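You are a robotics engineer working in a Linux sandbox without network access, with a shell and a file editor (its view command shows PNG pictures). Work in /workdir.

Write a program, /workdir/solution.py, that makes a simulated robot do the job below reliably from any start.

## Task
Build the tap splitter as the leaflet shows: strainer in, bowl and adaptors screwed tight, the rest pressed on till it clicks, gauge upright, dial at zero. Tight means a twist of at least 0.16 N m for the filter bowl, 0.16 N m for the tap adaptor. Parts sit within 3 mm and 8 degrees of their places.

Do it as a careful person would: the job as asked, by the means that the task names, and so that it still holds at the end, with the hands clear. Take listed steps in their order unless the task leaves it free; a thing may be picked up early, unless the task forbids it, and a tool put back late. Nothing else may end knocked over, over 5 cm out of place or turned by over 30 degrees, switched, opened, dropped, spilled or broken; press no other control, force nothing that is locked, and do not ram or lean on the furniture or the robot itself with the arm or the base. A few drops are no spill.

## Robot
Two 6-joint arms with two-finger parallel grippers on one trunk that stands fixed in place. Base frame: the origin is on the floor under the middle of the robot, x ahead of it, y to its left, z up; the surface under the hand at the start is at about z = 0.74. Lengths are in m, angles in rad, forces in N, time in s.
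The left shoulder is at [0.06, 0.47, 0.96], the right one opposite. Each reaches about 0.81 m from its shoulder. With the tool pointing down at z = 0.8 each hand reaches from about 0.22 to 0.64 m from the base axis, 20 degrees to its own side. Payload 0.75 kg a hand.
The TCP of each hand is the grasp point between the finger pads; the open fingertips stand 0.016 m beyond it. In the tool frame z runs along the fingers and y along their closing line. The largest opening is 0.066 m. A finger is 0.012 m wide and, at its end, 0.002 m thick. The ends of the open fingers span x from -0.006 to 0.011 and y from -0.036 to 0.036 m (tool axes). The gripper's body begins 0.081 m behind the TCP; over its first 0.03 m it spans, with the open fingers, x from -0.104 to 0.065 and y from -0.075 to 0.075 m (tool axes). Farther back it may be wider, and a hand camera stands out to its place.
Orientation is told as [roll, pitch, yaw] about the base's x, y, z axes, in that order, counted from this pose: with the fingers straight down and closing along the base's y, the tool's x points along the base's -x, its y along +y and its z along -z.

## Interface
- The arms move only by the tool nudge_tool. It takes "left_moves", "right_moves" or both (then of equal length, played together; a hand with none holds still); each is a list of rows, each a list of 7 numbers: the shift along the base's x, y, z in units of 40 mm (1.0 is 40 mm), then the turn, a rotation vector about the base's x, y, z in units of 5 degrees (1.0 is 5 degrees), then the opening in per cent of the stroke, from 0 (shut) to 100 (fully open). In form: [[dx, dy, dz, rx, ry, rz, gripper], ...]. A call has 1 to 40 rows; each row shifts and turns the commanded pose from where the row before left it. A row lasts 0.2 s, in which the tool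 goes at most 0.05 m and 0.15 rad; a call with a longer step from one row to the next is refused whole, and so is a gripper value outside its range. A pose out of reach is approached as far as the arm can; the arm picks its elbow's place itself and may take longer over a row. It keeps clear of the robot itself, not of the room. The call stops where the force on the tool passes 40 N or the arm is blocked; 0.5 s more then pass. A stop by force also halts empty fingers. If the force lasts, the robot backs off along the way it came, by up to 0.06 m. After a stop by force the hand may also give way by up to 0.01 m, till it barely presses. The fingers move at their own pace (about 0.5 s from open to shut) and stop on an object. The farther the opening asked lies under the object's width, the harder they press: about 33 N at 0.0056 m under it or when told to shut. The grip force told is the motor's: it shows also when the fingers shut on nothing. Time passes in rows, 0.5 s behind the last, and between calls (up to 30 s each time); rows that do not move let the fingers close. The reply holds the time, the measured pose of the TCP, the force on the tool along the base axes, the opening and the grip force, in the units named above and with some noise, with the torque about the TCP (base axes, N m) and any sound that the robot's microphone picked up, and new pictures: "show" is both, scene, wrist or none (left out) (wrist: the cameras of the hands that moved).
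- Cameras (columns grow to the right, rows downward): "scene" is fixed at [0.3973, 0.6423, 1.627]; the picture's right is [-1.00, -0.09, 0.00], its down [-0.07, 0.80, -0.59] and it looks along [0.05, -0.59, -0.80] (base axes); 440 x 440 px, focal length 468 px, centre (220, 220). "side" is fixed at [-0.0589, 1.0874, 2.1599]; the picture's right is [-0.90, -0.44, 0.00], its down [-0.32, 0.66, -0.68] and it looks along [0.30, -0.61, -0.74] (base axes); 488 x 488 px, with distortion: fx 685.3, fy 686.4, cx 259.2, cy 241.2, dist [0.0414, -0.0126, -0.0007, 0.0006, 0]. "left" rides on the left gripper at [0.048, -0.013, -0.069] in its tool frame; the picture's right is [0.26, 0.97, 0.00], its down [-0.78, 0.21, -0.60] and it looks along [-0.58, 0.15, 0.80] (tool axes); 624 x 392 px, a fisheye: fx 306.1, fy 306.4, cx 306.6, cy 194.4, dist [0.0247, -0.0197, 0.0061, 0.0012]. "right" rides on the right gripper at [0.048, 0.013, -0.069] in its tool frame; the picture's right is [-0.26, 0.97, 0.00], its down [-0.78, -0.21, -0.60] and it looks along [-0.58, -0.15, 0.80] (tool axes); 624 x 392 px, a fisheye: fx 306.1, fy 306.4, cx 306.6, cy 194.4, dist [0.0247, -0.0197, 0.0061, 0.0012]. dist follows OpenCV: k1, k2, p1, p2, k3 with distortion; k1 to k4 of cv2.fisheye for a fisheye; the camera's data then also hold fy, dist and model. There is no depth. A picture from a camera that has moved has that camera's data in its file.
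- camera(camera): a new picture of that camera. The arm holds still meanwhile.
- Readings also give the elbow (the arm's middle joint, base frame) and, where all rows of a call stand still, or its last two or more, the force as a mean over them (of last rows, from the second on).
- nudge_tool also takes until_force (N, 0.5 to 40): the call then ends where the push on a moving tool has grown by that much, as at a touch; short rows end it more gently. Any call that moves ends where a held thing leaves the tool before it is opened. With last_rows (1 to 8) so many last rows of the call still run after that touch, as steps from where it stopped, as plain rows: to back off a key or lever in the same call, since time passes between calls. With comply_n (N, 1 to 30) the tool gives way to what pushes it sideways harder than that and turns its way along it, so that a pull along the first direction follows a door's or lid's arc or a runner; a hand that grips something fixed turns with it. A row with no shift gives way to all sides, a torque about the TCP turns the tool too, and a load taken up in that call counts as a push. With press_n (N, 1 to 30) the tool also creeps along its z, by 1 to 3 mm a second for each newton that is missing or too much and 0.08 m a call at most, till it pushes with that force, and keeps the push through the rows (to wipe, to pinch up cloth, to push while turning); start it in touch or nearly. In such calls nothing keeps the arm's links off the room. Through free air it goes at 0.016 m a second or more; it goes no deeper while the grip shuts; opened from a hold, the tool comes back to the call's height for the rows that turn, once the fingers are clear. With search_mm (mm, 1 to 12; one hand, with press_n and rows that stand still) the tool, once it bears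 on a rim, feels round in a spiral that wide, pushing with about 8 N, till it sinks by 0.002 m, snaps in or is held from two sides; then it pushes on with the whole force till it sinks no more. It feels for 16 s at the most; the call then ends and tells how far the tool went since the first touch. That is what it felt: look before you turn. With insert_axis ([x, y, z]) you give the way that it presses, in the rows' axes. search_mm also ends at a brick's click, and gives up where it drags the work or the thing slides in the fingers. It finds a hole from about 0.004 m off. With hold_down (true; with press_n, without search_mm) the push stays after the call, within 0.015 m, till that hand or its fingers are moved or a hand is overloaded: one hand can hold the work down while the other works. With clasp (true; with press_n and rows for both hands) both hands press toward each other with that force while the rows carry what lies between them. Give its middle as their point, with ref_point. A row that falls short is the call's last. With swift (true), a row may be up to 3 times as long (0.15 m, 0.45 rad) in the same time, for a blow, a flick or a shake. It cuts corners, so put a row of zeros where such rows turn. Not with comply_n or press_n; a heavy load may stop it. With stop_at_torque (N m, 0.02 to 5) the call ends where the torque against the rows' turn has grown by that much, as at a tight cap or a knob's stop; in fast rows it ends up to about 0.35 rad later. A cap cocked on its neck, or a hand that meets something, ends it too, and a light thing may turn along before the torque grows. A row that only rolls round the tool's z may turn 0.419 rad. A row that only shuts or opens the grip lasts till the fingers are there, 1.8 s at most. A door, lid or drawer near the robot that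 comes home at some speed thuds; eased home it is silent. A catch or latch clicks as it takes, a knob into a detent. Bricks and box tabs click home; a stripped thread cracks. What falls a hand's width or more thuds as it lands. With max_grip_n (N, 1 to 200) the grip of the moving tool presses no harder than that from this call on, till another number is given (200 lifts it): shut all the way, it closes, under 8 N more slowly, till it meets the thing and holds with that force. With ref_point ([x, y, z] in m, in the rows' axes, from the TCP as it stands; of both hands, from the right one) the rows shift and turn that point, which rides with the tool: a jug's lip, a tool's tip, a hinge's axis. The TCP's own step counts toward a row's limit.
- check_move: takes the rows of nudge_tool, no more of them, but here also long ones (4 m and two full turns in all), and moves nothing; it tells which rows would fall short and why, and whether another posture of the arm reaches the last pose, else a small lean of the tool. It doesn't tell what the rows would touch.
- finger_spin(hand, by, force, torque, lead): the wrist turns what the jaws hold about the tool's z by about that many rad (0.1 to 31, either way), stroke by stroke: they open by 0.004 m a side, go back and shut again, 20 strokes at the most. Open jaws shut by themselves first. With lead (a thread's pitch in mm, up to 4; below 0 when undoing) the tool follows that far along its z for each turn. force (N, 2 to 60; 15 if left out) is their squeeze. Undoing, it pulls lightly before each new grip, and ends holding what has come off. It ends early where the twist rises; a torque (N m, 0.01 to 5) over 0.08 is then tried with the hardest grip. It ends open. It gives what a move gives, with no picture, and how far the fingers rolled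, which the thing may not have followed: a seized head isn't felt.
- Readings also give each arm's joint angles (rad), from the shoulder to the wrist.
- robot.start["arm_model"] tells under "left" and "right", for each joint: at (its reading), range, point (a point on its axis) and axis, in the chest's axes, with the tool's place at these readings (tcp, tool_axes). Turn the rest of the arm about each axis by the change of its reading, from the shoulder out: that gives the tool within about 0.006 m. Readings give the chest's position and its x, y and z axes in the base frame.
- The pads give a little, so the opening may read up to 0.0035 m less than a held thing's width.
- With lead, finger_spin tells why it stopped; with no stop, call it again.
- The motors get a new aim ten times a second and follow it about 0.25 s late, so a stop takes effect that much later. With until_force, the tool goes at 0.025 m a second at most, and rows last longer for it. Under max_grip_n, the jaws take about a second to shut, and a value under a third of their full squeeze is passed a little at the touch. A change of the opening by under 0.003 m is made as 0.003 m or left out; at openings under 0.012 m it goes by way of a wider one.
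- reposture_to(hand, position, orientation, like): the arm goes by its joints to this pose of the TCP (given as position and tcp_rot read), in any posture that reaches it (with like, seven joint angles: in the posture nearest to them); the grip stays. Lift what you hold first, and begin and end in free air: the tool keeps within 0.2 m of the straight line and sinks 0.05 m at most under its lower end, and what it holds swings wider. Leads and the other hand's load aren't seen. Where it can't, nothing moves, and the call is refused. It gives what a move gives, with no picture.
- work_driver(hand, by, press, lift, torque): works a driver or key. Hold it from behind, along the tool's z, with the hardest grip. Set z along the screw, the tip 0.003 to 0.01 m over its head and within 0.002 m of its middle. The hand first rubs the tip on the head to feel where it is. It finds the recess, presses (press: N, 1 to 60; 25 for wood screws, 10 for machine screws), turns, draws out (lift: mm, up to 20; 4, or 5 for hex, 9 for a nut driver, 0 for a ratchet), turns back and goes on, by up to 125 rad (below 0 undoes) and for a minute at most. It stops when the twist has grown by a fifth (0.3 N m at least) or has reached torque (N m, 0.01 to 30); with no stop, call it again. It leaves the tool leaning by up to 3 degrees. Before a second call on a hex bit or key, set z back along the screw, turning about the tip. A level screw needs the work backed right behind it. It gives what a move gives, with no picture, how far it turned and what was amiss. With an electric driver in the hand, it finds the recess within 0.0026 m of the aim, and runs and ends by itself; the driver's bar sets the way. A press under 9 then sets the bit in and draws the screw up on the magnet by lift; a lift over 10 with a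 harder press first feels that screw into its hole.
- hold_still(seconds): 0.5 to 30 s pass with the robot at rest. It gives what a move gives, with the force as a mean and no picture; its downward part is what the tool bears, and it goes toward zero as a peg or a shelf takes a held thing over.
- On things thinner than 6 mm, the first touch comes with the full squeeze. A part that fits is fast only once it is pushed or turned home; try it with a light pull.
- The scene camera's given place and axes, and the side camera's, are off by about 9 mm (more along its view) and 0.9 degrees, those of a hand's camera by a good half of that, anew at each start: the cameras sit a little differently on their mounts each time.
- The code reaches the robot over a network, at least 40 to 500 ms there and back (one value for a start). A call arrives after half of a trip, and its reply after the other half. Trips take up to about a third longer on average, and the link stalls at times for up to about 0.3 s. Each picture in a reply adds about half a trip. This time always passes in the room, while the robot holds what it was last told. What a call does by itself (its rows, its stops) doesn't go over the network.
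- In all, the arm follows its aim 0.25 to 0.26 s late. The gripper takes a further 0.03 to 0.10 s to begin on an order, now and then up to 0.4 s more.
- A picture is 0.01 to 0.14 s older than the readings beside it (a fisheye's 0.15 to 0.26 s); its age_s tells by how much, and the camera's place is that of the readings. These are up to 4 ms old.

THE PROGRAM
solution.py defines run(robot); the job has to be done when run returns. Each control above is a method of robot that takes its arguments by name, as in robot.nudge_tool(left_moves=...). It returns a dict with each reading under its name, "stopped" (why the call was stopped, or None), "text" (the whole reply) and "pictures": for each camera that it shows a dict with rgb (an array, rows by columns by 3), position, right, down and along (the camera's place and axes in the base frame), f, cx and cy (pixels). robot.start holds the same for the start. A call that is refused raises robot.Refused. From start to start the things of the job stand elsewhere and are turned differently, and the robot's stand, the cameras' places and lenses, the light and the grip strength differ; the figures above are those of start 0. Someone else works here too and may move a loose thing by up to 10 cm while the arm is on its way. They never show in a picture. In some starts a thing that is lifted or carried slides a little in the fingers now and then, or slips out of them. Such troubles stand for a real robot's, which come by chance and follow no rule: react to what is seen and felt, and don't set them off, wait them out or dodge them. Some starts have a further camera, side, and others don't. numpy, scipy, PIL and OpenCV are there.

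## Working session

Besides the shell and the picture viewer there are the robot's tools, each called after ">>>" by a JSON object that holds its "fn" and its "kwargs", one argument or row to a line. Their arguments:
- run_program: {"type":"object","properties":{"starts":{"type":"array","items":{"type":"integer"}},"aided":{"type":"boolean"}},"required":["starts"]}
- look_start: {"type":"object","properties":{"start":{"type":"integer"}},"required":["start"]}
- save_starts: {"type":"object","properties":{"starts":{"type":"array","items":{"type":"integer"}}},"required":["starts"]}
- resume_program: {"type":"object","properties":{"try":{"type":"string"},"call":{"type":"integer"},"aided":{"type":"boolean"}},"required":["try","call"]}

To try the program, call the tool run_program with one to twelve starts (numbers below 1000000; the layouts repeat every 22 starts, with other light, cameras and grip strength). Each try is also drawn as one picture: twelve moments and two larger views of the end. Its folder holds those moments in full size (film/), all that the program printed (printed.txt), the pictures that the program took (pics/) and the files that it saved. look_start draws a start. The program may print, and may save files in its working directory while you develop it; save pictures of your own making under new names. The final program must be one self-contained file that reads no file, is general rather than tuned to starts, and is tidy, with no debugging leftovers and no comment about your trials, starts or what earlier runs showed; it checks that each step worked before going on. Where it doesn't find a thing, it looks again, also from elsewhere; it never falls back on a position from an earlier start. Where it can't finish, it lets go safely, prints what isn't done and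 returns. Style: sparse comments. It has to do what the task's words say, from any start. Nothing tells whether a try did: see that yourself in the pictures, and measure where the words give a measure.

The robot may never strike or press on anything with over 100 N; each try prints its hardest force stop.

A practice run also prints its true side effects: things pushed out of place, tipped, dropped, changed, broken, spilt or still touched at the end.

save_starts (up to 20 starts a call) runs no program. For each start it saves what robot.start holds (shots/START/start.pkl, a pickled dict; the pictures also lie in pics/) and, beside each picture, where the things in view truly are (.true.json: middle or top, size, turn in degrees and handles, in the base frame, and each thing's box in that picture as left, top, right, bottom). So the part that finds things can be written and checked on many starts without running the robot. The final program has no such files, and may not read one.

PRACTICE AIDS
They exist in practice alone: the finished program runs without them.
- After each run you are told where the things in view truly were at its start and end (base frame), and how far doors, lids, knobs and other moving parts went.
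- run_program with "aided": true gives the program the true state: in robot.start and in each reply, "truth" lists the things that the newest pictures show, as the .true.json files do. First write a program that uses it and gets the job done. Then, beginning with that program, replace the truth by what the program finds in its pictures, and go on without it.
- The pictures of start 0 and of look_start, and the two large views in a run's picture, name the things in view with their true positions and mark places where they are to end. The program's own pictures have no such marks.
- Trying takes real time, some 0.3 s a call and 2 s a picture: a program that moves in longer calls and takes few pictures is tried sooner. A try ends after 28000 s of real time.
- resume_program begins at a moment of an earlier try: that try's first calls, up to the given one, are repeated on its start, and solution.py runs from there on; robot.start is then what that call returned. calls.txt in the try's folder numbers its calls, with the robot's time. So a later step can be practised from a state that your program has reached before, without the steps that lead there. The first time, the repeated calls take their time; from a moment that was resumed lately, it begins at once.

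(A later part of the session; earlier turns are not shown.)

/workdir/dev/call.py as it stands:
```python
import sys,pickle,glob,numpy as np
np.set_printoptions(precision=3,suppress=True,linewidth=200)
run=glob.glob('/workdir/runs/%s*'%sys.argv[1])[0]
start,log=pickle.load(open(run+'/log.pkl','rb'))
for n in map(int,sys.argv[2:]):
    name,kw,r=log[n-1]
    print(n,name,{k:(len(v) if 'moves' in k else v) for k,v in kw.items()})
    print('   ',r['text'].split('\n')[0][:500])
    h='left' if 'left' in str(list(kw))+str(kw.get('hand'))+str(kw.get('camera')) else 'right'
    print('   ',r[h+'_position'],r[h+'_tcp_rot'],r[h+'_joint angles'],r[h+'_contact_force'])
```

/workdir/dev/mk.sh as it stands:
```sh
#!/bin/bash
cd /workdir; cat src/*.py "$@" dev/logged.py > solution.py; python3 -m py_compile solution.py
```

```bash
cd /workdir; sed -i '/# tmp$/d' src/h_plan.py; sed -i 's/m\.width/m.opening/g' dev/t26.py; cat dev/t26.py; cat dev/rep.sh; cat dev/see.sh; cat dev/ed.py; dev/mk.sh; ls runs | tail -20
```

```text
from replay import *
from multiprocessing import Pool
def one(run):
    s=int(run.split('start')[1]); R=Replay(run); R.log=[(n,k,dict(r,stopped=r.get('stopped'))) for n,k,r in R.log]; b=Builder(R); b.take_stock(); out=[f'start {s} {len(b.parts)}']
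    b.robot=None
    for a in b.arms: a.robot=None
    fitted=[]; t0=time.time(); txt=''
    for step in STEPS:
        seat=b.board@step.seat
        for part in [p for p in b.loose(step.kind) if p not in [f[0] for f in fitted]][:1]:
            scene=b.scene(part,*(f[0] for f in fitted))+[(f[0].shape,f[1]) for f in fitted]
            c,moves=plan(b.arms,part,seat,scene); txt+=' %s %d(%.0f)'%(part.kind[:3],len(moves),c)
            if not moves:
                t1=time.time(); c,m=snatch(b.arms,part,b.scene(part)); t2=time.time()
                if m:
                    m=m[0]; tool=part.pose@m.grasp; q=m.arm.solve(tool); m.arm.joints=m.arm.solve(withdrawn(tool)); L=lay_down(m.arm,part,inv(m.grasp),m.opening,b.scene(part))
                    out.append(' '.join(map(str,('   ',part.kind,part.middle,'%.1f'%c,m.arm.hand,'w',round(m.opening*1e3),'gap %.1f'%(clearance(m.arm,q,min(STROKE,m.opening+SLACK),b.scene(part))[0]*1e3),'lean',round(angle(tool[:3,2],-Z)/DEG),'y',m.grasp[:3,1],q,'->',apply(L.place,part.shape.middle),round(angle(L.place[:3,2],Z)/DEG),'%.0fs %.0fs'%(t2-t1,time.time()-t2)))))
                else: out.append(f'    {part.kind} {part.middle} NONE')
            fitted.append((part,seat))
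    out[0]+=txt+' %.0fs'%(time.time()-t0)
    return '\n'.join(out)
if __name__=='__main__':
    for r in Pool(2).imap(one,[f'021_start{s}' for s in sys.argv[1:]]): print(r,flush=True)
#!/bin/bash
# short report per run
for d in /workdir/runs/$1_*; do
echo "== $(basename $d) $(tail -1 $d/dbg.txt) | seeks $(grep -c 'sank\|felt\|rim' $d/dbg.txt) | force $(grep -c 'its limit' $d/dbg.txt) | $(grep total $d/dbg.txt | awk '{printf "%s/%s ",$4,$5}')"
grep '##\|crack\|thud\|blocked\|out of reach' $d/dbg.txt | grep -v 'is built' | cut -c1-110 | head -${2:-8}
done
#!/bin/bash
# see.sh run start from to
awk -v a=$3 -v b=$4 '$1>=a && $1<=b' /workdir/runs/$1_start$2/dbg.txt | grep -v "checkpoint${5:+\\|$5}" | sed 's/T\[\([-0-9. ]*\) \([0-9.]*\)\]/z\2/; s/the force on the tool passed its limit//; s/(the rea.*//; s/\(settle . \[[^]]*\]\).*/\1/' | uniq -f2 | cut -c1-140
import glob
def sub(old,new,count=1):
    hits=[f for f in sorted(glob.glob('/workdir/src/*.py')) if old in open(f).read()]
    assert len(hits)==1,(len(hits),old[:80])
    t=open(hits[0]).read()
    assert count==0 or t.count(old)==count,(t.count(old),old[:80])
    open(hits[0],'w').write(t.replace(old,new))
def between_marks(a,b,new):
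    hits=[f for f in sorted(glob.glob('/workdir/src/*.py')) if a in open(f).read()]
    assert len(hits)==1,(len(hits),a)
    t=open(hits[0]).read(); i=t.index(a); j=t.index(b,i+1) if b else len(t)
    open(hits[0],'w').write(t[:i]+new+t[j:])
025_start0
025_start10
025_start19
025_start5
026_start0
026_start10
026_start19
026_start5
027_start0
028_start0
028_start3
029_start0
030_start0
031_start0
031_start3
032_start3
032_start4
032_start5
032_start7
033_start2
```

```bash
cd /workdir/dev; export OMP_NUM_THREADS=1; time timeout 560 python3 t26.py 2 3 4 5 7 9 10 11 13 14 19 21 2>&1 | cut -c1-260
```

```text
start 2 13 str 1(1) bow 2(8) ada 3(18) ada 3(19) ada 2(13) han 1(5) han 0(inf) han 0(inf) gau 2(10) dia 1(4) con 2(10) spr 1(2) noz 2(8) 35s
    handle [0.63 0.03 0.75] 13.9 left w 16 gap -0.4 lean 37 y [-0.24  0.84 -0.49] [-0.61  1.2   0.66 -0.08  0.67 -2.1 ] -> [0.33 0.07 0.75] 0 9s 0s
    handle [0.78 0.49 0.75] 1.1 left w 16 gap 12.7 lean 54 y [ 0.04 -1.    0.01] [ 0.15  1.15  0.92 -1.14  0.46  1.37] -> [0.34 0.37 0.75] 0 4s 0s
start 3 13 str 1(1) bow 2(8) ada 2(12) ada 2(16) ada 2(13) han 1(3) han 0(inf) han 2(9) gau 2(9) dia 1(4) con 3(14) spr 1(2) noz 3(14) 36s
    handle [0.79 0.48 0.75] 0.9 left w 16 gap 14.8 lean 46 y [-0.    1.    0.01] [ 0.03  1.1   0.94 -0.2   0.31  0.2 ] -> [0.52 0.53 0.75] 0 4s 0s
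start 4 13 str 1(1) bow 2(8) ada 2(12) ada 2(13) ada 1(3) han 1(2) han 0(inf) han 2(8) gau 2(9) dia 1(4) con 3(16) spr 1(2) noz 2(8) 34s
    handle [0.61 0.23 0.75] 1.6 left w 16 gap 0.4 lean 17 y [ 0.01 -1.    0.02] [-0.34  1.07  0.8  -0.34  1.1   1.15] -> [0.44 0.45 0.75] 0 15s 0s
start 5 13 str 1(2) bow 2(10) ada 2(15) ada 2(12) ada 3(17) han 2(11) han 2(7) han 2(7) gau 2(7) dia 1(11) con 2(9) spr 1(1) noz 2(8) 21s
start 7 13 str 1(1) bow 2(9) ada 2(14) ada 2(14) ada 2(12) han 1(4) han 1(8) han 2(8) gau 2(12) dia 1(4) con 2(9) spr 1(6) noz 2(8) 14s
start 9 13 str 1(2) bow 2(10) ada 2(12) ada 2(12) ada 0(inf) han 2(9) han 2(8) han 2(7) gau 2(7) dia 1(12) con 2(10) spr 1(0) noz 2(10) 18s
    adaptor [ 0.76 -0.35  0.75] 3.5 right w 44 gap -0.3 lean 36 y [ 0.78 -0.62  0.02] [ 0.13  1.16  0.73  0.18  0.6  -1.75] -> [ 0.44 -0.45  0.75] 111 3s 0s
start 10 13 str 1(1) bow 2(8) ada 2(12) ada 2(14) ada 2(12) han 0(inf) han 1(7) han 2(8) gau 2(10) dia 2(11) con 2(9) spr 1(2) noz 2(8) 35s
    handle [0.75 0.31 0.75] 1.3 left w 55 gap 10.8 lean 45 y [-0.99  0.12  0.04] [-0.21  1.09  0.97 -0.33  0.31 -2.73] -> [0.53 0.4  0.75] 0 5s 0s
start 11 13 str 1(3) bow 1(10) ada 2(12) ada 2(12) ada 2(12) han 2(10) han 0(inf) han 2(7) gau 2(6) dia 1(22) con 2(13) spr 1(0) noz 0(inf) 39s
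    handle [ 0.61 -0.11  0.75] 2.6 right w 55 gap 4.3 lean 29 y [0.99 0.15 0.03] [ 0.66  1.09  0.83 -0.39  0.85  0.92] -> [ 0.33 -0.07  0.75] 0 15s 0s
    nozzle [ 0.78 -0.4   0.75] 4.3 right w 41 gap -0.9 lean 37 y [-0.84  0.53 -0.13] [0.01 1.18 0.72 0.21 0.64 1.75] -> [ 0.52 -0.53  0.75] 95 4s 0s
start 13 13 str 1(6) bow 1(12) ada 2(12) ada 2(12) ada 2(12) han 2(7) han 2(7) han 0(inf) gau 2(6) dia 2(14) con 2(8) spr 1(0) noz 2(8) 30s
    handle [ 0.62 -0.07  0.75] 6.4 right w 55 gap 1.5 lean 31 y [ 0.91 -0.24  0.33] [0.57 1.17 0.68 0.2  0.77 0.37] -> [ 0.33 -0.07  0.75] 0 11s 0s
start 14 13 str 1(1) bow 2(8) ada 3(18) ada 2(14) ada 0(inf) han 1(3) han 1(8) han 2(8) gau 2(10) dia 1(4) con 2(9) spr 1(2) noz 2(8) 19s
    adaptor [ 0.75 -0.28  0.76] 2.7 right w 44 gap 3.9 lean 43 y [-0.91 -0.39  0.16] [ 0.38  1.17  0.77 -0.65  0.6  -1.53] -> [ 0.43 -0.33  0.75] 111 2s 0s
start 19 13 str 1(4) bow 1(9) ada 2(12) ada 2(12) ada 2(12) han 0(inf) han 2(8) han 2(7) gau 2(6) dia 2(29) con 3(15) spr 1(0) noz 3(14) 53s
    handle [0.65 0.11 0.75] 0.9 left w 16 gap 14.8 lean 43 y [ 0.04 -1.    0.03] [-0.36  1.12  0.87 -0.83  0.78  1.38] -> [0.43 0.33 0.75] 0 12s 0s
start 21 13 str 1(1) bow 2(9) ada 2(14) ada 2(12) ada 2(12) han 1(7) han 2(8) han 2(7) gau 2(8) dia 1(6) con 1(10) spr 2(8) noz 2(8) 17s
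real	6m4.754s
user	11m19.571s
sys	0m5.917s
```

>>> {"fn": "run_program", "kwargs": {
  "starts": [2,9,10,11,13,19],
  "aided": true
}}

```text
start 2: the program ran to its end; ended at 1860 s after 795 calls; force stops 1, the hardest at 40 N; side effects: none; picture: runs/034_start2/film.png
truly, at the start (base frame, m): mesh strainer middle [0.433, 0.454, 0.765], turned 138.0 degrees; filter bowl middle [0.538, 0.445, 0.762], turned 71.0 degrees; tap adaptor middle [0.415, -0.194, 0.754], turned -12.0 degrees; tap adaptor middle [0.666, -0.268, 0.754], turned -3.0 degrees; tap adaptor middle [0.675, -0.362, 0.754], turned -167.0 degrees; valve handle middle [0.785, 0.483, 0.75], turned -23.0 degrees; valve handle middle [0.656, 0.26, 0.75], turned 110.0 degrees; valve handle middle [0.624, 0.024, 0.75], turned 75.0 degrees; timer dial middle [0.511, 0.363, 0.749], turned 143.0 degrees; pressure gauge middle [0.633, 0.401, 0.755], turned 158.0 degrees; hose connector middle [0.515, -0.155, 0.754], turned -124.0 degrees; sprinkler head middle [0.542, -0.235, 0.764], turned -101.0 degrees; spray nozzle middle [0.404, -0.376, 0.753], turned -116.0 degrees
truly, at the end (base frame, m): mesh strainer middle [0.555, 0.218, 0.815], turned -41.0 degrees; filter bowl middle [0.555, 0.218, 0.82], turned -59.0 degrees; tap adaptor middle [0.45, -0.01, 0.81], turned 80.0 degrees; tap adaptor middle [0.45, -0.08, 0.81], turned 161.0 degrees; tap adaptor middle [0.45, 0.06, 0.81], turned -29.0 degrees; valve handle middle [0.505, -0.01, 0.799], turned -90.0 degrees; valve handle middle [0.505, -0.08, 0.799], turned 90.0 degrees; valve handle middle [0.505, 0.06, 0.799], turned 90.0 degrees; timer dial middle [0.55, 0.138, 0.804], turned -90.0 degrees; pressure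 gauge middle [0.559, -0.045, 0.811], turned -90.0 degrees; hose connector middle [0.45, 0.06, 0.844], turned -72.0 degrees; sprinkler head middle [0.45, -0.01, 0.833], turned -86.0 degrees; spray nozzle middle [0.449, -0.08, 0.846], turned -61.0 degrees
The tap splitter is built.

start 9: the program ran to its end; ended at 2238 s after 1094 calls; force stops 23, the hardest at 47 N; side effects: none; picture: runs/034_start9/film.png
truly, at the start (base frame, m): mesh strainer middle [0.512, 0.257, 0.765], turned 77.0 degrees; filter bowl middle [0.423, 0.407, 0.762], turned 137.0 degrees; tap adaptor middle [0.427, -0.282, 0.754], turned -8.0 degrees; tap adaptor middle [0.511, -0.326, 0.754], turned -107.0 degrees; tap adaptor middle [0.766, -0.344, 0.754], turned 118.0 degrees; valve handle middle [0.626, 0.234, 0.75], turned 88.0 degrees; valve handle middle [0.672, 0.359, 0.75], turned -136.0 degrees; valve handle middle [0.422, 0.192, 0.75], turned 86.0 degrees; timer dial middle [0.499, 0.197, 0.749], turned -95.0 degrees; pressure gauge middle [0.543, 0.333, 0.755], turned -13.0 degrees; hose connector middle [0.539, -0.456, 0.754], turned -176.0 degrees; sprinkler head middle [0.397, -0.368, 0.764], turned 27.0 degrees; spray nozzle middle [0.623, -0.288, 0.754], turned -163.0 degrees
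truly, at the end (base frame, m): mesh strainer middle [0.555, 0.118, 0.815], turned 76.0 degrees; filter bowl middle [0.555, 0.118, 0.82], turned -44.0 degrees; tap adaptor middle [0.45, -0.18, 0.81], turned -106.0 degrees; tap adaptor middle [0.45, -0.11, 0.81], turned -83.0 degrees; tap adaptor middle [0.45, -0.04, 0.81], turned -89.0 degrees; valve handle middle [0.505, -0.11, 0.799], turned -90.0 degrees; valve handle middle [0.505, -0.18, 0.799], turned 90.0 degrees; valve handle middle [0.505, -0.04, 0.799], turned 90.0 degrees; timer dial middle [0.55, 0.038, 0.804], turned -91.0 degrees; pressure gauge middle [0.559, -0.145, 0.811], turned -90.0 degrees; hose connector middle [0.449, -0.04, 0.844], turned 138.0 degrees; sprinkler head middle [0.45, -0.11, 0.833], turned -4.0 degrees; spray nozzle middle [0.449, -0.18, 0.846], turned -74.0 degrees; spare tape roll middle [0.515, 0.795, 0.764], turned -90.0 degrees
Trouble: the dial does not show in the fingers
The tap splitter is built.

start 10: the program ran to its end; ended at 1704 s after 735 calls; force stops 0; side effects: none; picture: runs/034_start10/film.png
truly, at the start (base frame, m): mesh strainer middle [0.371, 0.326, 0.765], turned 91.0 degrees; filter bowl middle [0.336, 0.397, 0.762], turned -111.0 degrees; tap adaptor middle [0.337, -0.17, 0.754], turned 171.0 degrees; tap adaptor middle [0.562, -0.313, 0.754], turned -56.0 degrees; tap adaptor middle [0.71, -0.359, 0.754], turned -149.0 degrees; valve handle middle [0.354, 0.277, 0.75], turned 144.0 degrees; valve handle middle [0.756, 0.313, 0.75], turned 78.0 degrees; valve handle middle [0.441, 0.534, 0.75], turned -90.0 degrees; timer dial middle [0.69, 0.4, 0.749], turned 148.0 degrees; pressure gauge middle [0.704, 0.517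, 0.755], turned 35.0 degrees; hose connector middle [0.634, -0.257, 0.754], turned -132.0 degrees; sprinkler head middle [0.43, -0.336, 0.764], turned -167.0 degrees; spray nozzle middle [0.433, -0.444, 0.754], turned -88.0 degrees
truly, at the end (base frame, m): mesh strainer middle [0.555, 0.218, 0.815], turned -106.0 degrees; filter bowl middle [0.555, 0.218, 0.82], turned -180.0 degrees; tap adaptor middle [0.45, 0.06, 0.81], turned 175.0 degrees; tap adaptor middle [0.45, -0.08, 0.81], turned 85.0 degrees; tap adaptor middle [0.45, -0.01, 0.81], turned -5.0 degrees; valve handle middle [0.505, -0.01, 0.799], turned -88.0 degrees; valve handle middle [0.505, -0.08, 0.799], turned -90.0 degrees; valve handle middle [0.505, 0.06, 0.799], turned 90.0 degrees; timer dial middle [0.55, 0.138, 0.804], turned -91.0 degrees; pressure gauge middle [0.559, -0.045, 0.811], turned -90.0 degrees; hose connector middle [0.449, 0.06, 0.845], turned 5.0 degrees; sprinkler head middle [0.45, -0.01, 0.833], turned 119.0 degrees; spray nozzle middle [0.45, -0.081, 0.845], turned -163.0 degrees
The tap splitter is built.

start 11: the program ran to its end; ended at 2260 s after 911 calls; force stops 3, the hardest at 46 N; side effects: none; picture: runs/034_start11/film.png
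truly, at the start (base frame, m): mesh strainer middle [0.574, 0.266, 0.765], turned -30.0 degrees; filter bowl middle [0.534, 0.394, 0.762], turned -164.0 degrees; tap adaptor middle [0.341, -0.195, 0.754], turned 125.0 degrees; tap adaptor middle [0.416, -0.402, 0.754], turned 171.0 degrees; tap adaptor middle [0.51, -0.435, 0.754], turned 96.0 degrees; valve handle middle [0.647, 0.127, 0.75], turned -70.0 degrees; valve handle middle [0.648, 0.301, 0.75], turned -123.0 degrees; valve handle middle [0.613, -0.115, 0.75], turned -99.0 degrees; timer dial middle [0.544, 0.166, 0.749], turned -80.0 degrees; pressure gauge middle [0.449, 0.152, 0.755], turned -35.0 degrees; hose connector middle [0.62, -0.253, 0.754], turned -110.0 degrees; sprinkler head middle [0.58, -0.466, 0.764], turned 78.0 degrees; spray nozzle middle [0.775, -0.412, 0.753], turned 7.0 degrees
truly, at the end (base frame, m): mesh strainer middle [0.555, 0.068, 0.815], turned -31.0 degrees; filter bowl middle [0.555, 0.068, 0.82], turned -180.0 degrees; tap adaptor middle [0.45, -0.09, 0.81], turned -18.0 degrees; tap adaptor middle [0.45, -0.23, 0.81], turned 57.0 degrees; tap adaptor middle [0.45, -0.16, 0.81], turned 5.0 degrees; valve handle middle [0.505, -0.23, 0.799], turned 90.0 degrees; valve handle middle [0.505, -0.16, 0.799], turned 90.0 degrees; valve handle middle [0.505, -0.09, 0.799], turned -90.0 degrees; timer dial middle [0.55, -0.012, 0.804], turned -89.0 degrees; pressure gauge middle [0.559, -0.195, 0.811], turned -90.0 degrees; hose connector middle [0.449, -0.09, 0.844], turned 134.0 degrees; sprinkler head middle [0.45, -0.16, 0.833], turned -130.0 degrees; spray nozzle middle [0.45, -0.23, 0.845], turned 7.0 degrees; spare tape roll middle [0.515, 0.745, 0.764], turned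 -90.0 degrees
Trouble: the dial sits too far off in the fingers
Trouble: the dial does not show in the fingers
The tap splitter is built.

start 13: the program ran to its end; ended at 2209 s after 930 calls; force stops 1, the hardest at 40 N; side effects: none; picture: runs/034_start13/film.png
truly, at the start (base frame, m): mesh strainer middle [0.329, 0.107, 0.765], turned 165.0 degrees; filter bowl middle [0.411, 0.237, 0.762], turned 128.0 degrees; tap adaptor middle [0.529, -0.399, 0.754], turned 152.0 degrees; tap adaptor middle [0.498, -0.504, 0.754], turned -9.0 degrees; tap adaptor middle [0.477, -0.376, 0.754], turned 4.0 degrees; valve handle middle [0.661, 0.355, 0.75], turned -137.0 degrees; valve handle middle [0.622, -0.07, 0.75], turned -65.0 degrees; valve handle middle [0.65, 0.27, 0.75], turned -164.0 degrees; timer dial middle [0.484, 0.138, 0.749], turned -81.0 degrees; pressure gauge middle [0.556, 0.32, 0.755], turned 51.0 degrees; hose connector middle [0.333, -0.321, 0.754], turned 96.0 degrees; sprinkler head middle [0.318, -0.216, 0.764], turned 173.0 degrees; spray nozzle middle [0.544, -0.585, 0.753], turned -2.0 degrees
truly, at the end (base frame, m): mesh strainer middle [0.555, 0.018, 0.815], turned 102.0 degrees; filter bowl middle [0.555, 0.018, 0.82], turned 165.0 degrees; tap adaptor middle [0.45, -0.21, 0.81], turned 68.0 degrees; tap adaptor middle [0.45, -0.14, 0.81], turned 75.0 degrees; tap adaptor middle [0.45, -0.28, 0.81], turned -103.0 degrees; valve handle middle [0.505, -0.14, 0.799], turned -90.0 degrees; valve handle middle [0.674, -0.054, 0.749], turned 4.0 degrees; valve handle middle [0.505, -0.21, 0.799], turned -90.0 degrees; timer dial middle [0.484, 0.138, 0.749], turned -81.0 degrees; pressure gauge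 middle [0.556, 0.32, 0.755], turned 51.0 degrees; hose connector middle [0.333, -0.321, 0.754], turned 96.0 degrees; sprinkler head middle [0.318, -0.216, 0.764], turned 173.0 degrees; spray nozzle middle [0.544, -0.585, 0.753], turned -2.0 degrees; spare tape roll middle [0.515, 0.695, 0.764], turned -90.0 degrees
Trouble: the handle left the fingers
Trouble: no handle is in sight and in reach
Trouble: no handle is in sight and in reach
Trouble: no handle is in sight and in reach
Trouble: no handle is in sight and in reach
Trouble: no handle is in sight and in reach
Trouble: no handle is in sight and in reach
Trouble: no handle is in sight and in reach
Trouble: no handle is in sight and in reach
Trouble: no handle is in sight and in reach
Not done: handle, gauge, dial, connector, sprinkler, nozzle

start 19: the program ran to its end; ended at 2046 s after 914 calls; force stops 7, the hardest at 40 N; side effects: none; picture: runs/034_start19/film.png
truly, at the start (base frame, m): mesh strainer middle [0.48, 0.174, 0.765], turned -84.0 degrees; filter bowl middle [0.355, 0.171, 0.762], turned 10.0 degrees; tap adaptor middle [0.416, -0.364, 0.754], turned 33.0 degrees; tap adaptor middle [0.545, -0.408, 0.754], turned -127.0 degrees; tap adaptor middle [0.386, -0.465, 0.754], turned -43.0 degrees; valve handle middle [0.736, 0.468, 0.75], turned 61.0 degrees; valve handle middle [0.689, 0.333, 0.75], turned -177.0 degrees; valve handle middle [0.647, 0.114, 0.75], turned -74.0 degrees; timer dial middle [0.61, 0.184, 0.749], turned -17.0 degrees; pressure gauge middle [0.518, 0.276, 0.755], turned -171.0 degrees; hose connector middle [0.76, -0.438, 0.754], turned 27.0 degrees; sprinkler head middle [0.62, -0.503, 0.764], turned -96.0 degrees; spray nozzle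 middle [0.616, -0.298, 0.754], turned 68.0 degrees
truly, at the end (base frame, m): mesh strainer middle [0.555, 0.068, 0.815], turned -148.0 degrees; filter bowl middle [0.555, 0.068, 0.82], turned 180.0 degrees; tap adaptor middle [0.45, -0.23, 0.81], turned -122.0 degrees; tap adaptor middle [0.45, -0.09, 0.81], turned 115.0 degrees; tap adaptor middle [0.45, -0.16, 0.81], turned -93.0 degrees; valve handle middle [0.505, -0.23, 0.799], turned -90.0 degrees; valve handle middle [0.505, -0.16, 0.799], turned 90.0 degrees; valve handle middle [0.505, -0.09, 0.799], turned -90.0 degrees; timer dial middle [0.55, -0.012, 0.804], turned -89.0 degrees; pressure gauge middle [0.559, -0.195, 0.811], turned -90.0 degrees; hose connector middle [0.449, -0.09, 0.845], turned 92.0 degrees; sprinkler head middle [0.45, -0.16, 0.833], turned -36.0 degrees; spray nozzle middle [0.45, -0.23, 0.845], turned 83.0 degrees; spare tape roll middle [0.515, 0.745, 0.764], turned -90.0 degrees
Trouble: the dial does not show in the fingers
Trouble: the dial does not show in the fingers
Trouble: the dial does not show in the fingers
Trouble: the dial does not show in the fingers
The tap splitter is built.
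```

```bash
cd /workdir; dev/rep.sh 034 12; dev/see.sh 034 13 0 60 settle
```

```text
== 034_start10 735 1704 cpu 160 | seeks 0 | force 0 | 1088/1 1095/1 1088/0 1102/1 
== 034_start11 911 2259 cpu 197 | seeks 4 | force 3 | 1080/1 1087/1 1088/1 1087/1 
682 1768 ## Trouble: the dial sits too far off in the fingers
715 1837 ## Trouble: the dial does not show in the fingers
== 034_start13 930 2209 cpu 261 | seeks 2 | force 1 | 1065/1 1312/1 1102/1 1087/1 
42 114 ## Trouble: the handle left the fingers
608 1431 ## Trouble: no handle is in sight and in reach
649 1518 ## Trouble: no handle is in sight and in reach
689 1614 ## Trouble: no handle is in sight and in reach
727 1710 ## Trouble: no handle is in sight and in reach
767 1808 ## Trouble: no handle is in sight and in reach
807 1899 ## Trouble: no handle is in sight and in reach
847 1992 ## Trouble: no handle is in sight and in reach
887 2082 ## Trouble: no handle is in sight and in reach
927 2187 ## Trouble: no handle is in sight and in reach
930 2209 ## Not done: handle gauge dial connector sprinkler nozzle
== 034_start19 914 2046 cpu 214 | seeks 1 | force 7 | 1103/0 1102/1 1095/1 1088/1 
668 1588 ## Trouble: the dial does not show in the fingers
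685 1626 ## Trouble: the dial does not show in the fingers
708 1673 ## Trouble: the dial does not show in the fingers
725 1713 ## Trouble: the dial does not show in the fingers
== 034_start2 795 1860 cpu 151 | seeks 1 | force 1 | 1087/1 1087/1 1095/0 1087/1 
== 034_start9 1094 2238 cpu 172 | seeks 2 | force 23 | 1087/1 1095/1 1095/1 1087/1 
787 1778 ## Trouble: the dial does not show in the fingers
36 74 stock [('adaptor' [0.476 -0.379 0.756] 0.7) ('bowl' [0.413 0.234 0.762] 0.7) ('adaptor' [0.528 -0.402 0.755] 0.69) ('adaptor' [0.497 -
36 74 fetch handle [0.62 -0.07 0.75] True
39 110   relocate handle [0.4 -0.5 -0.3 -0. 0. -1.] 0.49 z0.75 d[1.1 -3.8 0.6] tilt 0/0 yaw 114/-65
42 114   grip [2.3 -3.4 -0.3 -0.2 -0.1 -0.2] 0.0 0.0546 25.9
42 114 ## Trouble: the handle left the fingers
44 118 fetch handle [0.62 -0.07 0.75] False
```

```bash
cd /workdir; dev/see.sh 034 13 36 46; ls runs/034_start13/pics | head -40; cat dev/show.py; dev/call.py 034_start13 38 39 40 41 42 | cut -c1-600
```

```text
36 74 stock [('adaptor' [0.476 -0.379 0.756] 0.7) ('bowl' [0.413 0.234 0.762] 0.7) ('adaptor' [0.528 -0.402 0.755] 0.69) ('adaptor' [0.497 -
36 74 fetch handle [0.62 -0.07 0.75] True
39 110   relocate handle [0.4 -0.5 -0.3 -0. 0. -1.] 0.49 z0.75 d[1.1 -3.8 0.6] tilt 0/0 yaw 114/-65
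40 112    settle r [0.7 0.1 -2.6 -0.2 0.3 -0.]
42 114   grip [2.3 -3.4 -0.3 -0.2 -0.1 -0.2] 0.0 0.0546 25.9
42 114 ## Trouble: the handle left the fingers
44 118 fetch handle [0.62 -0.07 0.75] False
000_left.json
000_left.png
000_right.json
000_right.png
000_scene.json
000_scene.png
000_side.json
000_side.png
003_left.json
003_left.png
007_right.json
007_right.png
010_left.json
010_left.png
013_left.json
013_left.png
015_left.json
015_left.png
018_left.json
018_left.png
020_left.json
020_left.png
023_left.json
023_left.png
025_left.json
025_left.png
030_right.json
030_right.png
033_right.json
033_right.png
035_right.json
035_right.png
038_right.json
038_right.png
040_right.json
040_right.png
043_right.json
043_right.png
045_right.json
045_right.png
import sys,cv2,numpy as np,glob,os
def sheet(files,out,cols=2,scale=1.0,rot=False,crop=None,label=True):
    ims=[]
    for f in files:
        im=cv2.imread(f) if isinstance(f,str) else f
        if crop: im=im[crop[1]:crop[3],crop[0]:crop[2]]
        if rot: im=im[::-1,::-1]
        im=cv2.resize(np.ascontiguousarray(im),None,fx=scale,fy=scale,interpolation=cv2.INTER_CUBIC if scale>1 else cv2.INTER_AREA)
        if label and isinstance(f,str): cv2.putText(im,os.path.basename(f)[:-4],(3,14),0,0.5,(0,255,255),1)
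        ims.append(im)
    H=max(i.shape[0] for i in ims); W=max(i.shape[1] for i in ims)
    ims=[np.pad(i,((0,H-i.shape[0]),(0,W-i.shape[1]),(0,0))) for i in ims]
    while len(ims)%cols: ims.append(ims[0]*0)
    cv2.imwrite(out,np.vstack([np.hstack(ims[i:i+cols]) for i in range(0,len(ims),cols)]))
if __name__=='__main__':
    import argparse
    a=argparse.ArgumentParser(); a.add_argument('run'); a.add_argument('ids',nargs='*'); a.add_argument('-c',type=int,default=2); a.add_argument('-s',type=float,default=1); a.add_argument('-r',action='store_true'); a.add_argument('-x',type=int,nargs=4); a.add_argument('-o',default='/workdir/view/v.png')
    a=a.parse_args()
    d=sorted(glob.glob(f'/workdir/runs/{a.run}*'))[0]
    fs=[f for i in a.ids for f in sorted(glob.glob(f'{d}/pics/{i.zfill(3) if i.isdigit() else i}*.png'))]
    sheet(fs,a.o,a.c,a.s,a.r,a.x)bash: dev/call.py: Permission denied
```

```bash
cd /workdir; cat dev/call.py; python3 dev/call.py 034_start13 38 39 40 41 42 | cut -c1-700; ls runs/034_start13/pics | sed -n 41,60p; cat runs/034_start13/calls.txt | sed -n 36,46p | cut -c1-200
```

```text
import sys,pickle,glob,numpy as np
np.set_printoptions(precision=3,suppress=True,linewidth=200)
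run=glob.glob('/workdir/runs/%s*'%sys.argv[1])[0]
start,log=pickle.load(open(run+'/log.pkl','rb'))
for n in map(int,sys.argv[2:]):
    name,kw,r=log[n-1]
    print(n,name,{k:(len(v) if 'moves' in k else v) for k,v in kw.items()})
    print('   ',r['text'].split('\n')[0][:500])
    h='left' if 'left' in str(list(kw))+str(kw.get('hand'))+str(kw.get('camera')) else 'right'
    print('   ',r[h+'_position'],r[h+'_tcp_rot'],r[h+'_joint angles'],r[h+'_contact_force'])
38 nudge_tool {'right_moves': 19}
    time_s: 109.6
    [0.6129, -0.0813, 0.8131] [0.384, -0.387, 0.007] [0.574, 1.025, 0.0, 0.819, 0.182, 0.782, 0.394] [-18.9, -12.1, 2.8]
39 camera {'camera': 'right'}
    taken
051_right.json
051_right.png
060_right.json
060_right.png
063_right.json
063_right.png
065_right.json
065_right.png
068_right.json
068_right.png
071_right.json
071_right.png
074_right.json
074_right.png
076_right.json
076_right.png
078_right.json
078_right.png
081_right.json
081_right.png
36 74.3 s nudge_tool
37 105.2 s reposture_to
38 109.6 s nudge_tool
39 109.7 s camera
40 111.5 s nudge_tool
41 112.9 s nudge_tool
42 114.3 s nudge_tool
43 116.3 s nudge_tool
44 118.2 s nudge_tool
45 122.6 s nudge_tool
46 122.7 s cameraTraceback (most recent call last):
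  File "/workdir/dev/call.py", line 10, in <module>
    print('   ',r[h+'_position'],r[h+'_tcp_rot'],r[h+'_joint angles'],r[h+'_contact_force'])
                ~^^^^^^^^^^^^^^^
KeyError: 'right_position'
```

```bash
cd /workdir; python3 dev/call.py 034_start13 40 41 42 43 44 | cut -c1-700; python3 dev/show.py 034_start13 051 060 045 043 -c 2
```

```text
40 nudge_tool {'right_moves': 5}
    time_s: 111.5
    [0.6185, -0.0813, 0.7939] [0.382, -0.386, -0.007] [0.572, 1.079, 0.0, 0.773, 0.175, 0.773, 0.41] [-19.6, -12.8, 4.3]
41 nudge_tool {'right_moves': 4}
    time_s: 112.9
    [0.6223, -0.0756, 0.7691] [0.387, -0.391, -0.012] [0.578, 1.157, 0.0, 0.705, 0.175, 0.756, 0.417] [-20.5, -14.4, 7.6]
42 nudge_tool {'right_moves': 2, 'max_grip_n': 200}
    time_s: 114.3
    [0.6259, -0.0791, 0.7673] [0.381, -0.392, -0.01] [0.571, 1.168, 0.0, 0.688, 0.166, 0.766, 0.415] [-11.0, -9.6, 4.2]
43 nudge_tool {'right_moves': 2}
    time_s: 116.3
    [0.6259, -0.0793, 0.7658] [0.38, -0.396, -0.012] [0.571, 1.168, 0.0, 0.693, 0.166, 0.757, 0.415] [11.3, 7.6, -0.7]
44 nudge_tool {'right_moves': 6}
    time_s: 118.2
    [0.6131, -0.0859, 0.8188] [0.389, -0.396, -0.009] [0.571, 0.993, 0.0, 0.862, 0.18, 0.757, 0.401] [20.6, 14.8, -5.5]
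```

View /workdir/view/v.png

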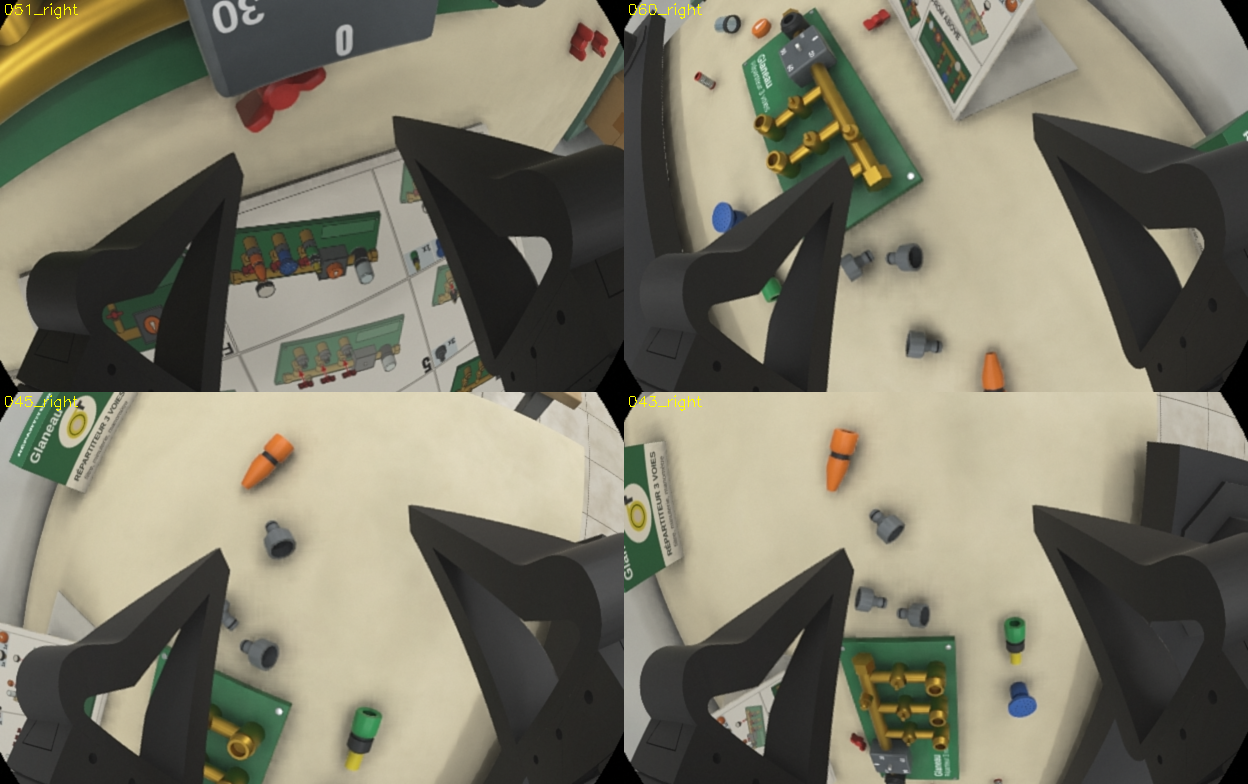

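```bash
cd /workdir; dev/see.sh 034 19 640 760 settle | head -90
```

```text
640 1546    at [0.3 0.9 1.3 -0.3 -0.1 0.1] F[12 12 0] Tz-0.30 o41.0 z0.805 d[-1.6 -2.2 -0.0] tilt 0/1 yaw -90/-90
641 1548     ! row 3 (right hand):  at 40 N 
642 1548    at [0.3 0.7 1.1 0.7 0.1 -0.2] F[-3 -1 -1] Tz0.22 o40.8 z0.805 d[-1.6 -2.3 -0.1] tilt 1/0 yaw -90/-90
643 1550     ! row 4 (right hand):  at 40 N 
644 1550    at [0.5 0.8 1.2 1.2 0.2 -1.] F[-1 -1 1] Tz0.07 o40.8 z0.805 d[-1.4 -2.0 -0.1] tilt 1/1 yaw -91/-91
645 1551     ! row 3 (right hand):  at 40 N 
646 1551    at [0.4 0.8 1.3 1.8 0.1 -1.4] F[0 1 1] Tz0.21 o40.8 z0.805 d[-1.4 -2.0 0.1] tilt 2/1 yaw -91/-91
647 1553     ! row 4 (right hand):  at 40 N 
648 1553    at [0.5 0.6 1.1 2.1 0.3 -1.7] F[-1 0 1] Tz0.14 o40.8 z0.805 d[-1.3 -2.1 -0.1] tilt 2/1 yaw -91/-92
652 1559 dial 23.3 [('right' 52 10)]
655 1569   relocate dial [2. 1.3 1.6 -0.1 0.3 -1.6] 0.57 z0.805 d[0.1 -1.7 1.4] tilt 0/0 yaw -91/-91
658 1574   grip [0.5 0.1 -0.8 0.2 0.1 -0.3] 0.0401 0.0578 33.1
660 1576   in hand [-0.3 0.4 0.3 -0.1 -0. 0.2] [0.62 0.53 0.34 0.44 0.45 0.51] z0.859 d[-0.2 -1.5 1.3] tilt 1/1 yaw -91/-92
662 1578   in hand [-0. -0.1 -0. -0. 0. -0.2] [0.62 0.53 0.46 0.5 0.45 0.41] z0.841 d[0.3 -1.7 1.3] tilt 0/0 yaw -90/-90
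662 1578   board [-0.1 0.7 0.1 0.1 -0. 0.] 0.6
668 1588   in hand [-0.1 -0.1 0.5 -0. -0.1 -0.3] [0.47 0.39 0.37 0.33 0.31 0.33] z0.821 d[1.2 -1.6 0.7] tilt 0/0 yaw -90/-90
668 1588 ## Trouble: the dial does not show in the fingers
671 1599   in hand [0. 0.1 0.2 -0. -0. -0.] [0.65 0.57 0.54 0.55 0.55 0.56] z0.799 d[-2.6 -0.6 1.1] tilt 1/1 yaw 0/0
673 1603   set down [0.3 0.4 1.4 0.3 -0.4 -0.2] 0.5
676 1607   relocate dial [-0.6 -0.8 0.4 -0.1 -0. -0.5] 0.63 z0.749 d[-2.3 -1.1 0.5] tilt 0/0 yaw 0/-1
676 1607 dial 22.4 [('right' 52 10)]
678 1610   relocate dial [-0. -0.1 -0.3 -0.1 -0. 0.] 0.64 z0.749 d[-2.3 -1.3 0.2] tilt 0/0 yaw 0/-1
681 1616   grip [1.4 -0.1 0.8 -0.1 -0.3 -0.2] 0.0401 0.0578 32.7
683 1618   in hand [-1.1 -0.1 -0. -0. 0.2 0.4] [0.61 0.53 0.5 0.49 0.46 0.33] z0.798 d[-1.4 -0.8 1.1] tilt 1/0 yaw 0/-1
685 1626   in hand [0.1 0.3 -0.1 -0.1 -0. 0.1] [0.57 0.47 0.42 0.41 0.35 0.28] z0.841 d[0.3 -2.3 1.0] tilt 0/1 yaw -90/-90
685 1626 ## Trouble: the dial does not show in the fingers
688 1636   in hand [0.1 0.4 0.1 -0. 0. 0.3] [0.61 0.53 0.49 0.35 0.41 0.5] z0.798 d[-2.2 -0.8 1.3] tilt 0/1 yaw 0/0
690 1641   set down [0.4 0.6 0.9 0.4 -0.2 -0.] 0.3
693 1644   relocate dial [0.4 -0.2 0.4 -0.1 0. 0.2] 0.63 z0.749 d[-1.6 -0.5 0.6] tilt 0/0 yaw 0/0
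693 1644 dial 24.8 [('right' 52 10)]
695 1648   relocate dial [-0.2 -0.2 0. -0. 0. 0.] 0.63 z0.749 d[-1.8 -0.7 0.6] tilt 0/0 yaw 0/0
698 1653   grip [0.8 0.3 0.8 -0.1 -0.4 -0.2] 0.0401 0.0578 33.2
700 1655   in hand [-1. 0.3 0.1 -0. 0.2 0.3] [0.61 0.53 0.46 0.4 0.28 0.47] z0.797 d[-1.9 -0.7 1.7] tilt 0/0 yaw 0/0
702 1663   in hand [0.1 0.1 0.1 -0.1 -0.1 -0.2] [0.64 0.56 0.47 0.4 0.49 0.45] z0.84 d[-0.2 -1.6 1.3] tilt 0/1 yaw -90/-90
702 1663   board [0.1 0.4 -0.5 0.1 0. 0.] 0.6
708 1673   in hand [-0.1 -0.2 0.2 -0.1 -0. 0.1] [0.56 0.48 0.43 0.37 0.39 0.39] z0.822 d[0.3 -1.8 0.9] tilt 0/1 yaw -89/-90
708 1673 ## Trouble: the dial does not show in the fingers
711 1684   in hand [-0.1 -0.1 0.2 -0. 0. 0.2] [0.65 0.56 0.49 0.51 0.31 0.49] z0.799 d[-2.8 0.1 1.0] tilt 0/0 yaw 0/0
713 1688   set down [0.3 1. 0.7 0.4 -0.1 0.1] 0.3
716 1692   relocate dial [0.1 -0.4 0.3 -0.1 -0. 0.] 0.63 z0.749 d[-1.5 -1.1 0.5] tilt 0/0 yaw 0/0
716 1692 dial 24.8 [('right' 52 10)]
718 1696   relocate dial [0.2 0.7 -0.3 0. 0. -0.1] 0.64 z0.749 d[-1.4 -0.4 0.2] tilt 0/0 yaw 0/0
721 1701   grip [-0.2 1. 1. 0.1 -0.1 -0.] 0.041 0.0578 32.9
723 1703   in hand [-0.9 0.1 -1. 0. 0.4 -0.1] [0.75 0.58 0.56 0.58 0.56 0.53] z0.798 d[-1.7 -1.0 1.6] tilt 1/0 yaw 0/0
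725 1713   in hand [-0. 0.1 0.4 0. -0.1 0.9] [0.57 0.5 0.43 0.42 0.47 0.28] z0.839 d[0.3 -2.1 0.9] tilt 1/1 yaw -90/-90
725 1713 ## Trouble: the dial does not show in the fingers
728 1723   in hand [0.2 0. -0.1 0. 0.2 0.1] [0.71 0.63 0.53 0.52 0.54 0.52] z0.798 d[-1.6 -1.6 1.7] tilt 0/1 yaw 0/0
730 1728   set down [-1.1 1.4 1.3 0.4 -0.3 0.2] 0.3
733 1732   relocate dial [-0.2 1.3 0.2 0. 0. -0.] 0.63 z0.749 d[-1.2 0.6 0.4] tilt 0/0 yaw 0/0
733 1732 dial 27.0 [('right' 52 10)]
735 1735   relocate dial [0. -1.3 -0.1 -0. -0. 0.] 0.63 z0.749 d[-1.2 -0.7 0.3] tilt 0/0 yaw 0/0
738 1740   grip [-0.4 0.3 0.7 0.2 -0.2 0.] 0.0401 0.0578 33.2
740 1742   in hand [-1.3 0.2 0.1 -0. 0.2 0.5] [0.57 0.53 0.47 0.45 0.27 0.47] z0.798 d[-1.6 -0.7 1.4] tilt 1/1 yaw 0/1
742 1751   in hand [-1.1 0.3 -0.1 -0. 0.3 0.6] [0.63 0.53 0.5 0.31 0.47 0.44] z0.843 d[-0.1 -2.2 0.6] tilt 1/1 yaw -90/-90
742 1751   board [0.3 0.3 -0.3 0.2 -0.2 -0.1] 0.66
747 1759   in hand [-0.1 -0.1 0.5 -0. -0. -0.2] [0.6 0.5 0.51 0.45 0.43 0.44] z0.82 d[0.0 -2.1 1.2] tilt 0/0 yaw -89/-89
747 1759   board [-0.5 0.6 -0.2 0.1 -0. 0.] 0.65
749 1762    at [1.5 -0.1 4.8 0.2 -0.2 0.1] F[-7 -12 6] Tz0.06 o40.1 z0.807 d[-0.1 -1.9 1.5] tilt 0/1 yaw -89/-89
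751 1764    at [1.5 -0.1 2.7 0.2 -0.2 0.] F[-3 -10 8] Tz0.14 o40.1 z0.805 d[-0.1 -2.0 1.4] tilt 0/1 yaw -90/-89
753 1765    at [1.8 -0.1 2.4 0. -0.1 -0.] F[2 -3 11] Tz0.07 o40.1 z0.805 d[0.1 -2.1 1.1] tilt 0/1 yaw -90/-89
755 1767    at [1.7 -0.2 2.2 0. -0.4 -0.] F[14 12 14] Tz-0.33 o40.1 z0.805 d[0.1 -2.1 1.0] tilt 0/1 yaw -90/-89
757 1769    at [1.7 -0.2 2. -0.3 -0.4 0.4] F[13 12 19] Tz-0.32 o40.1 z0.805 d[0.1 -2.1 0.7] tilt 1/1 yaw -89/-89
758 1770     ! None heard: snap
759 1770    at [1.7 -0.2 1.2 -0.3 -0.2 0.5] F[22 17 20] Tz-0.32 o40.1 z0.804 d[0.1 -2.1 1.0] tilt 0/1 yaw -89/-89
```

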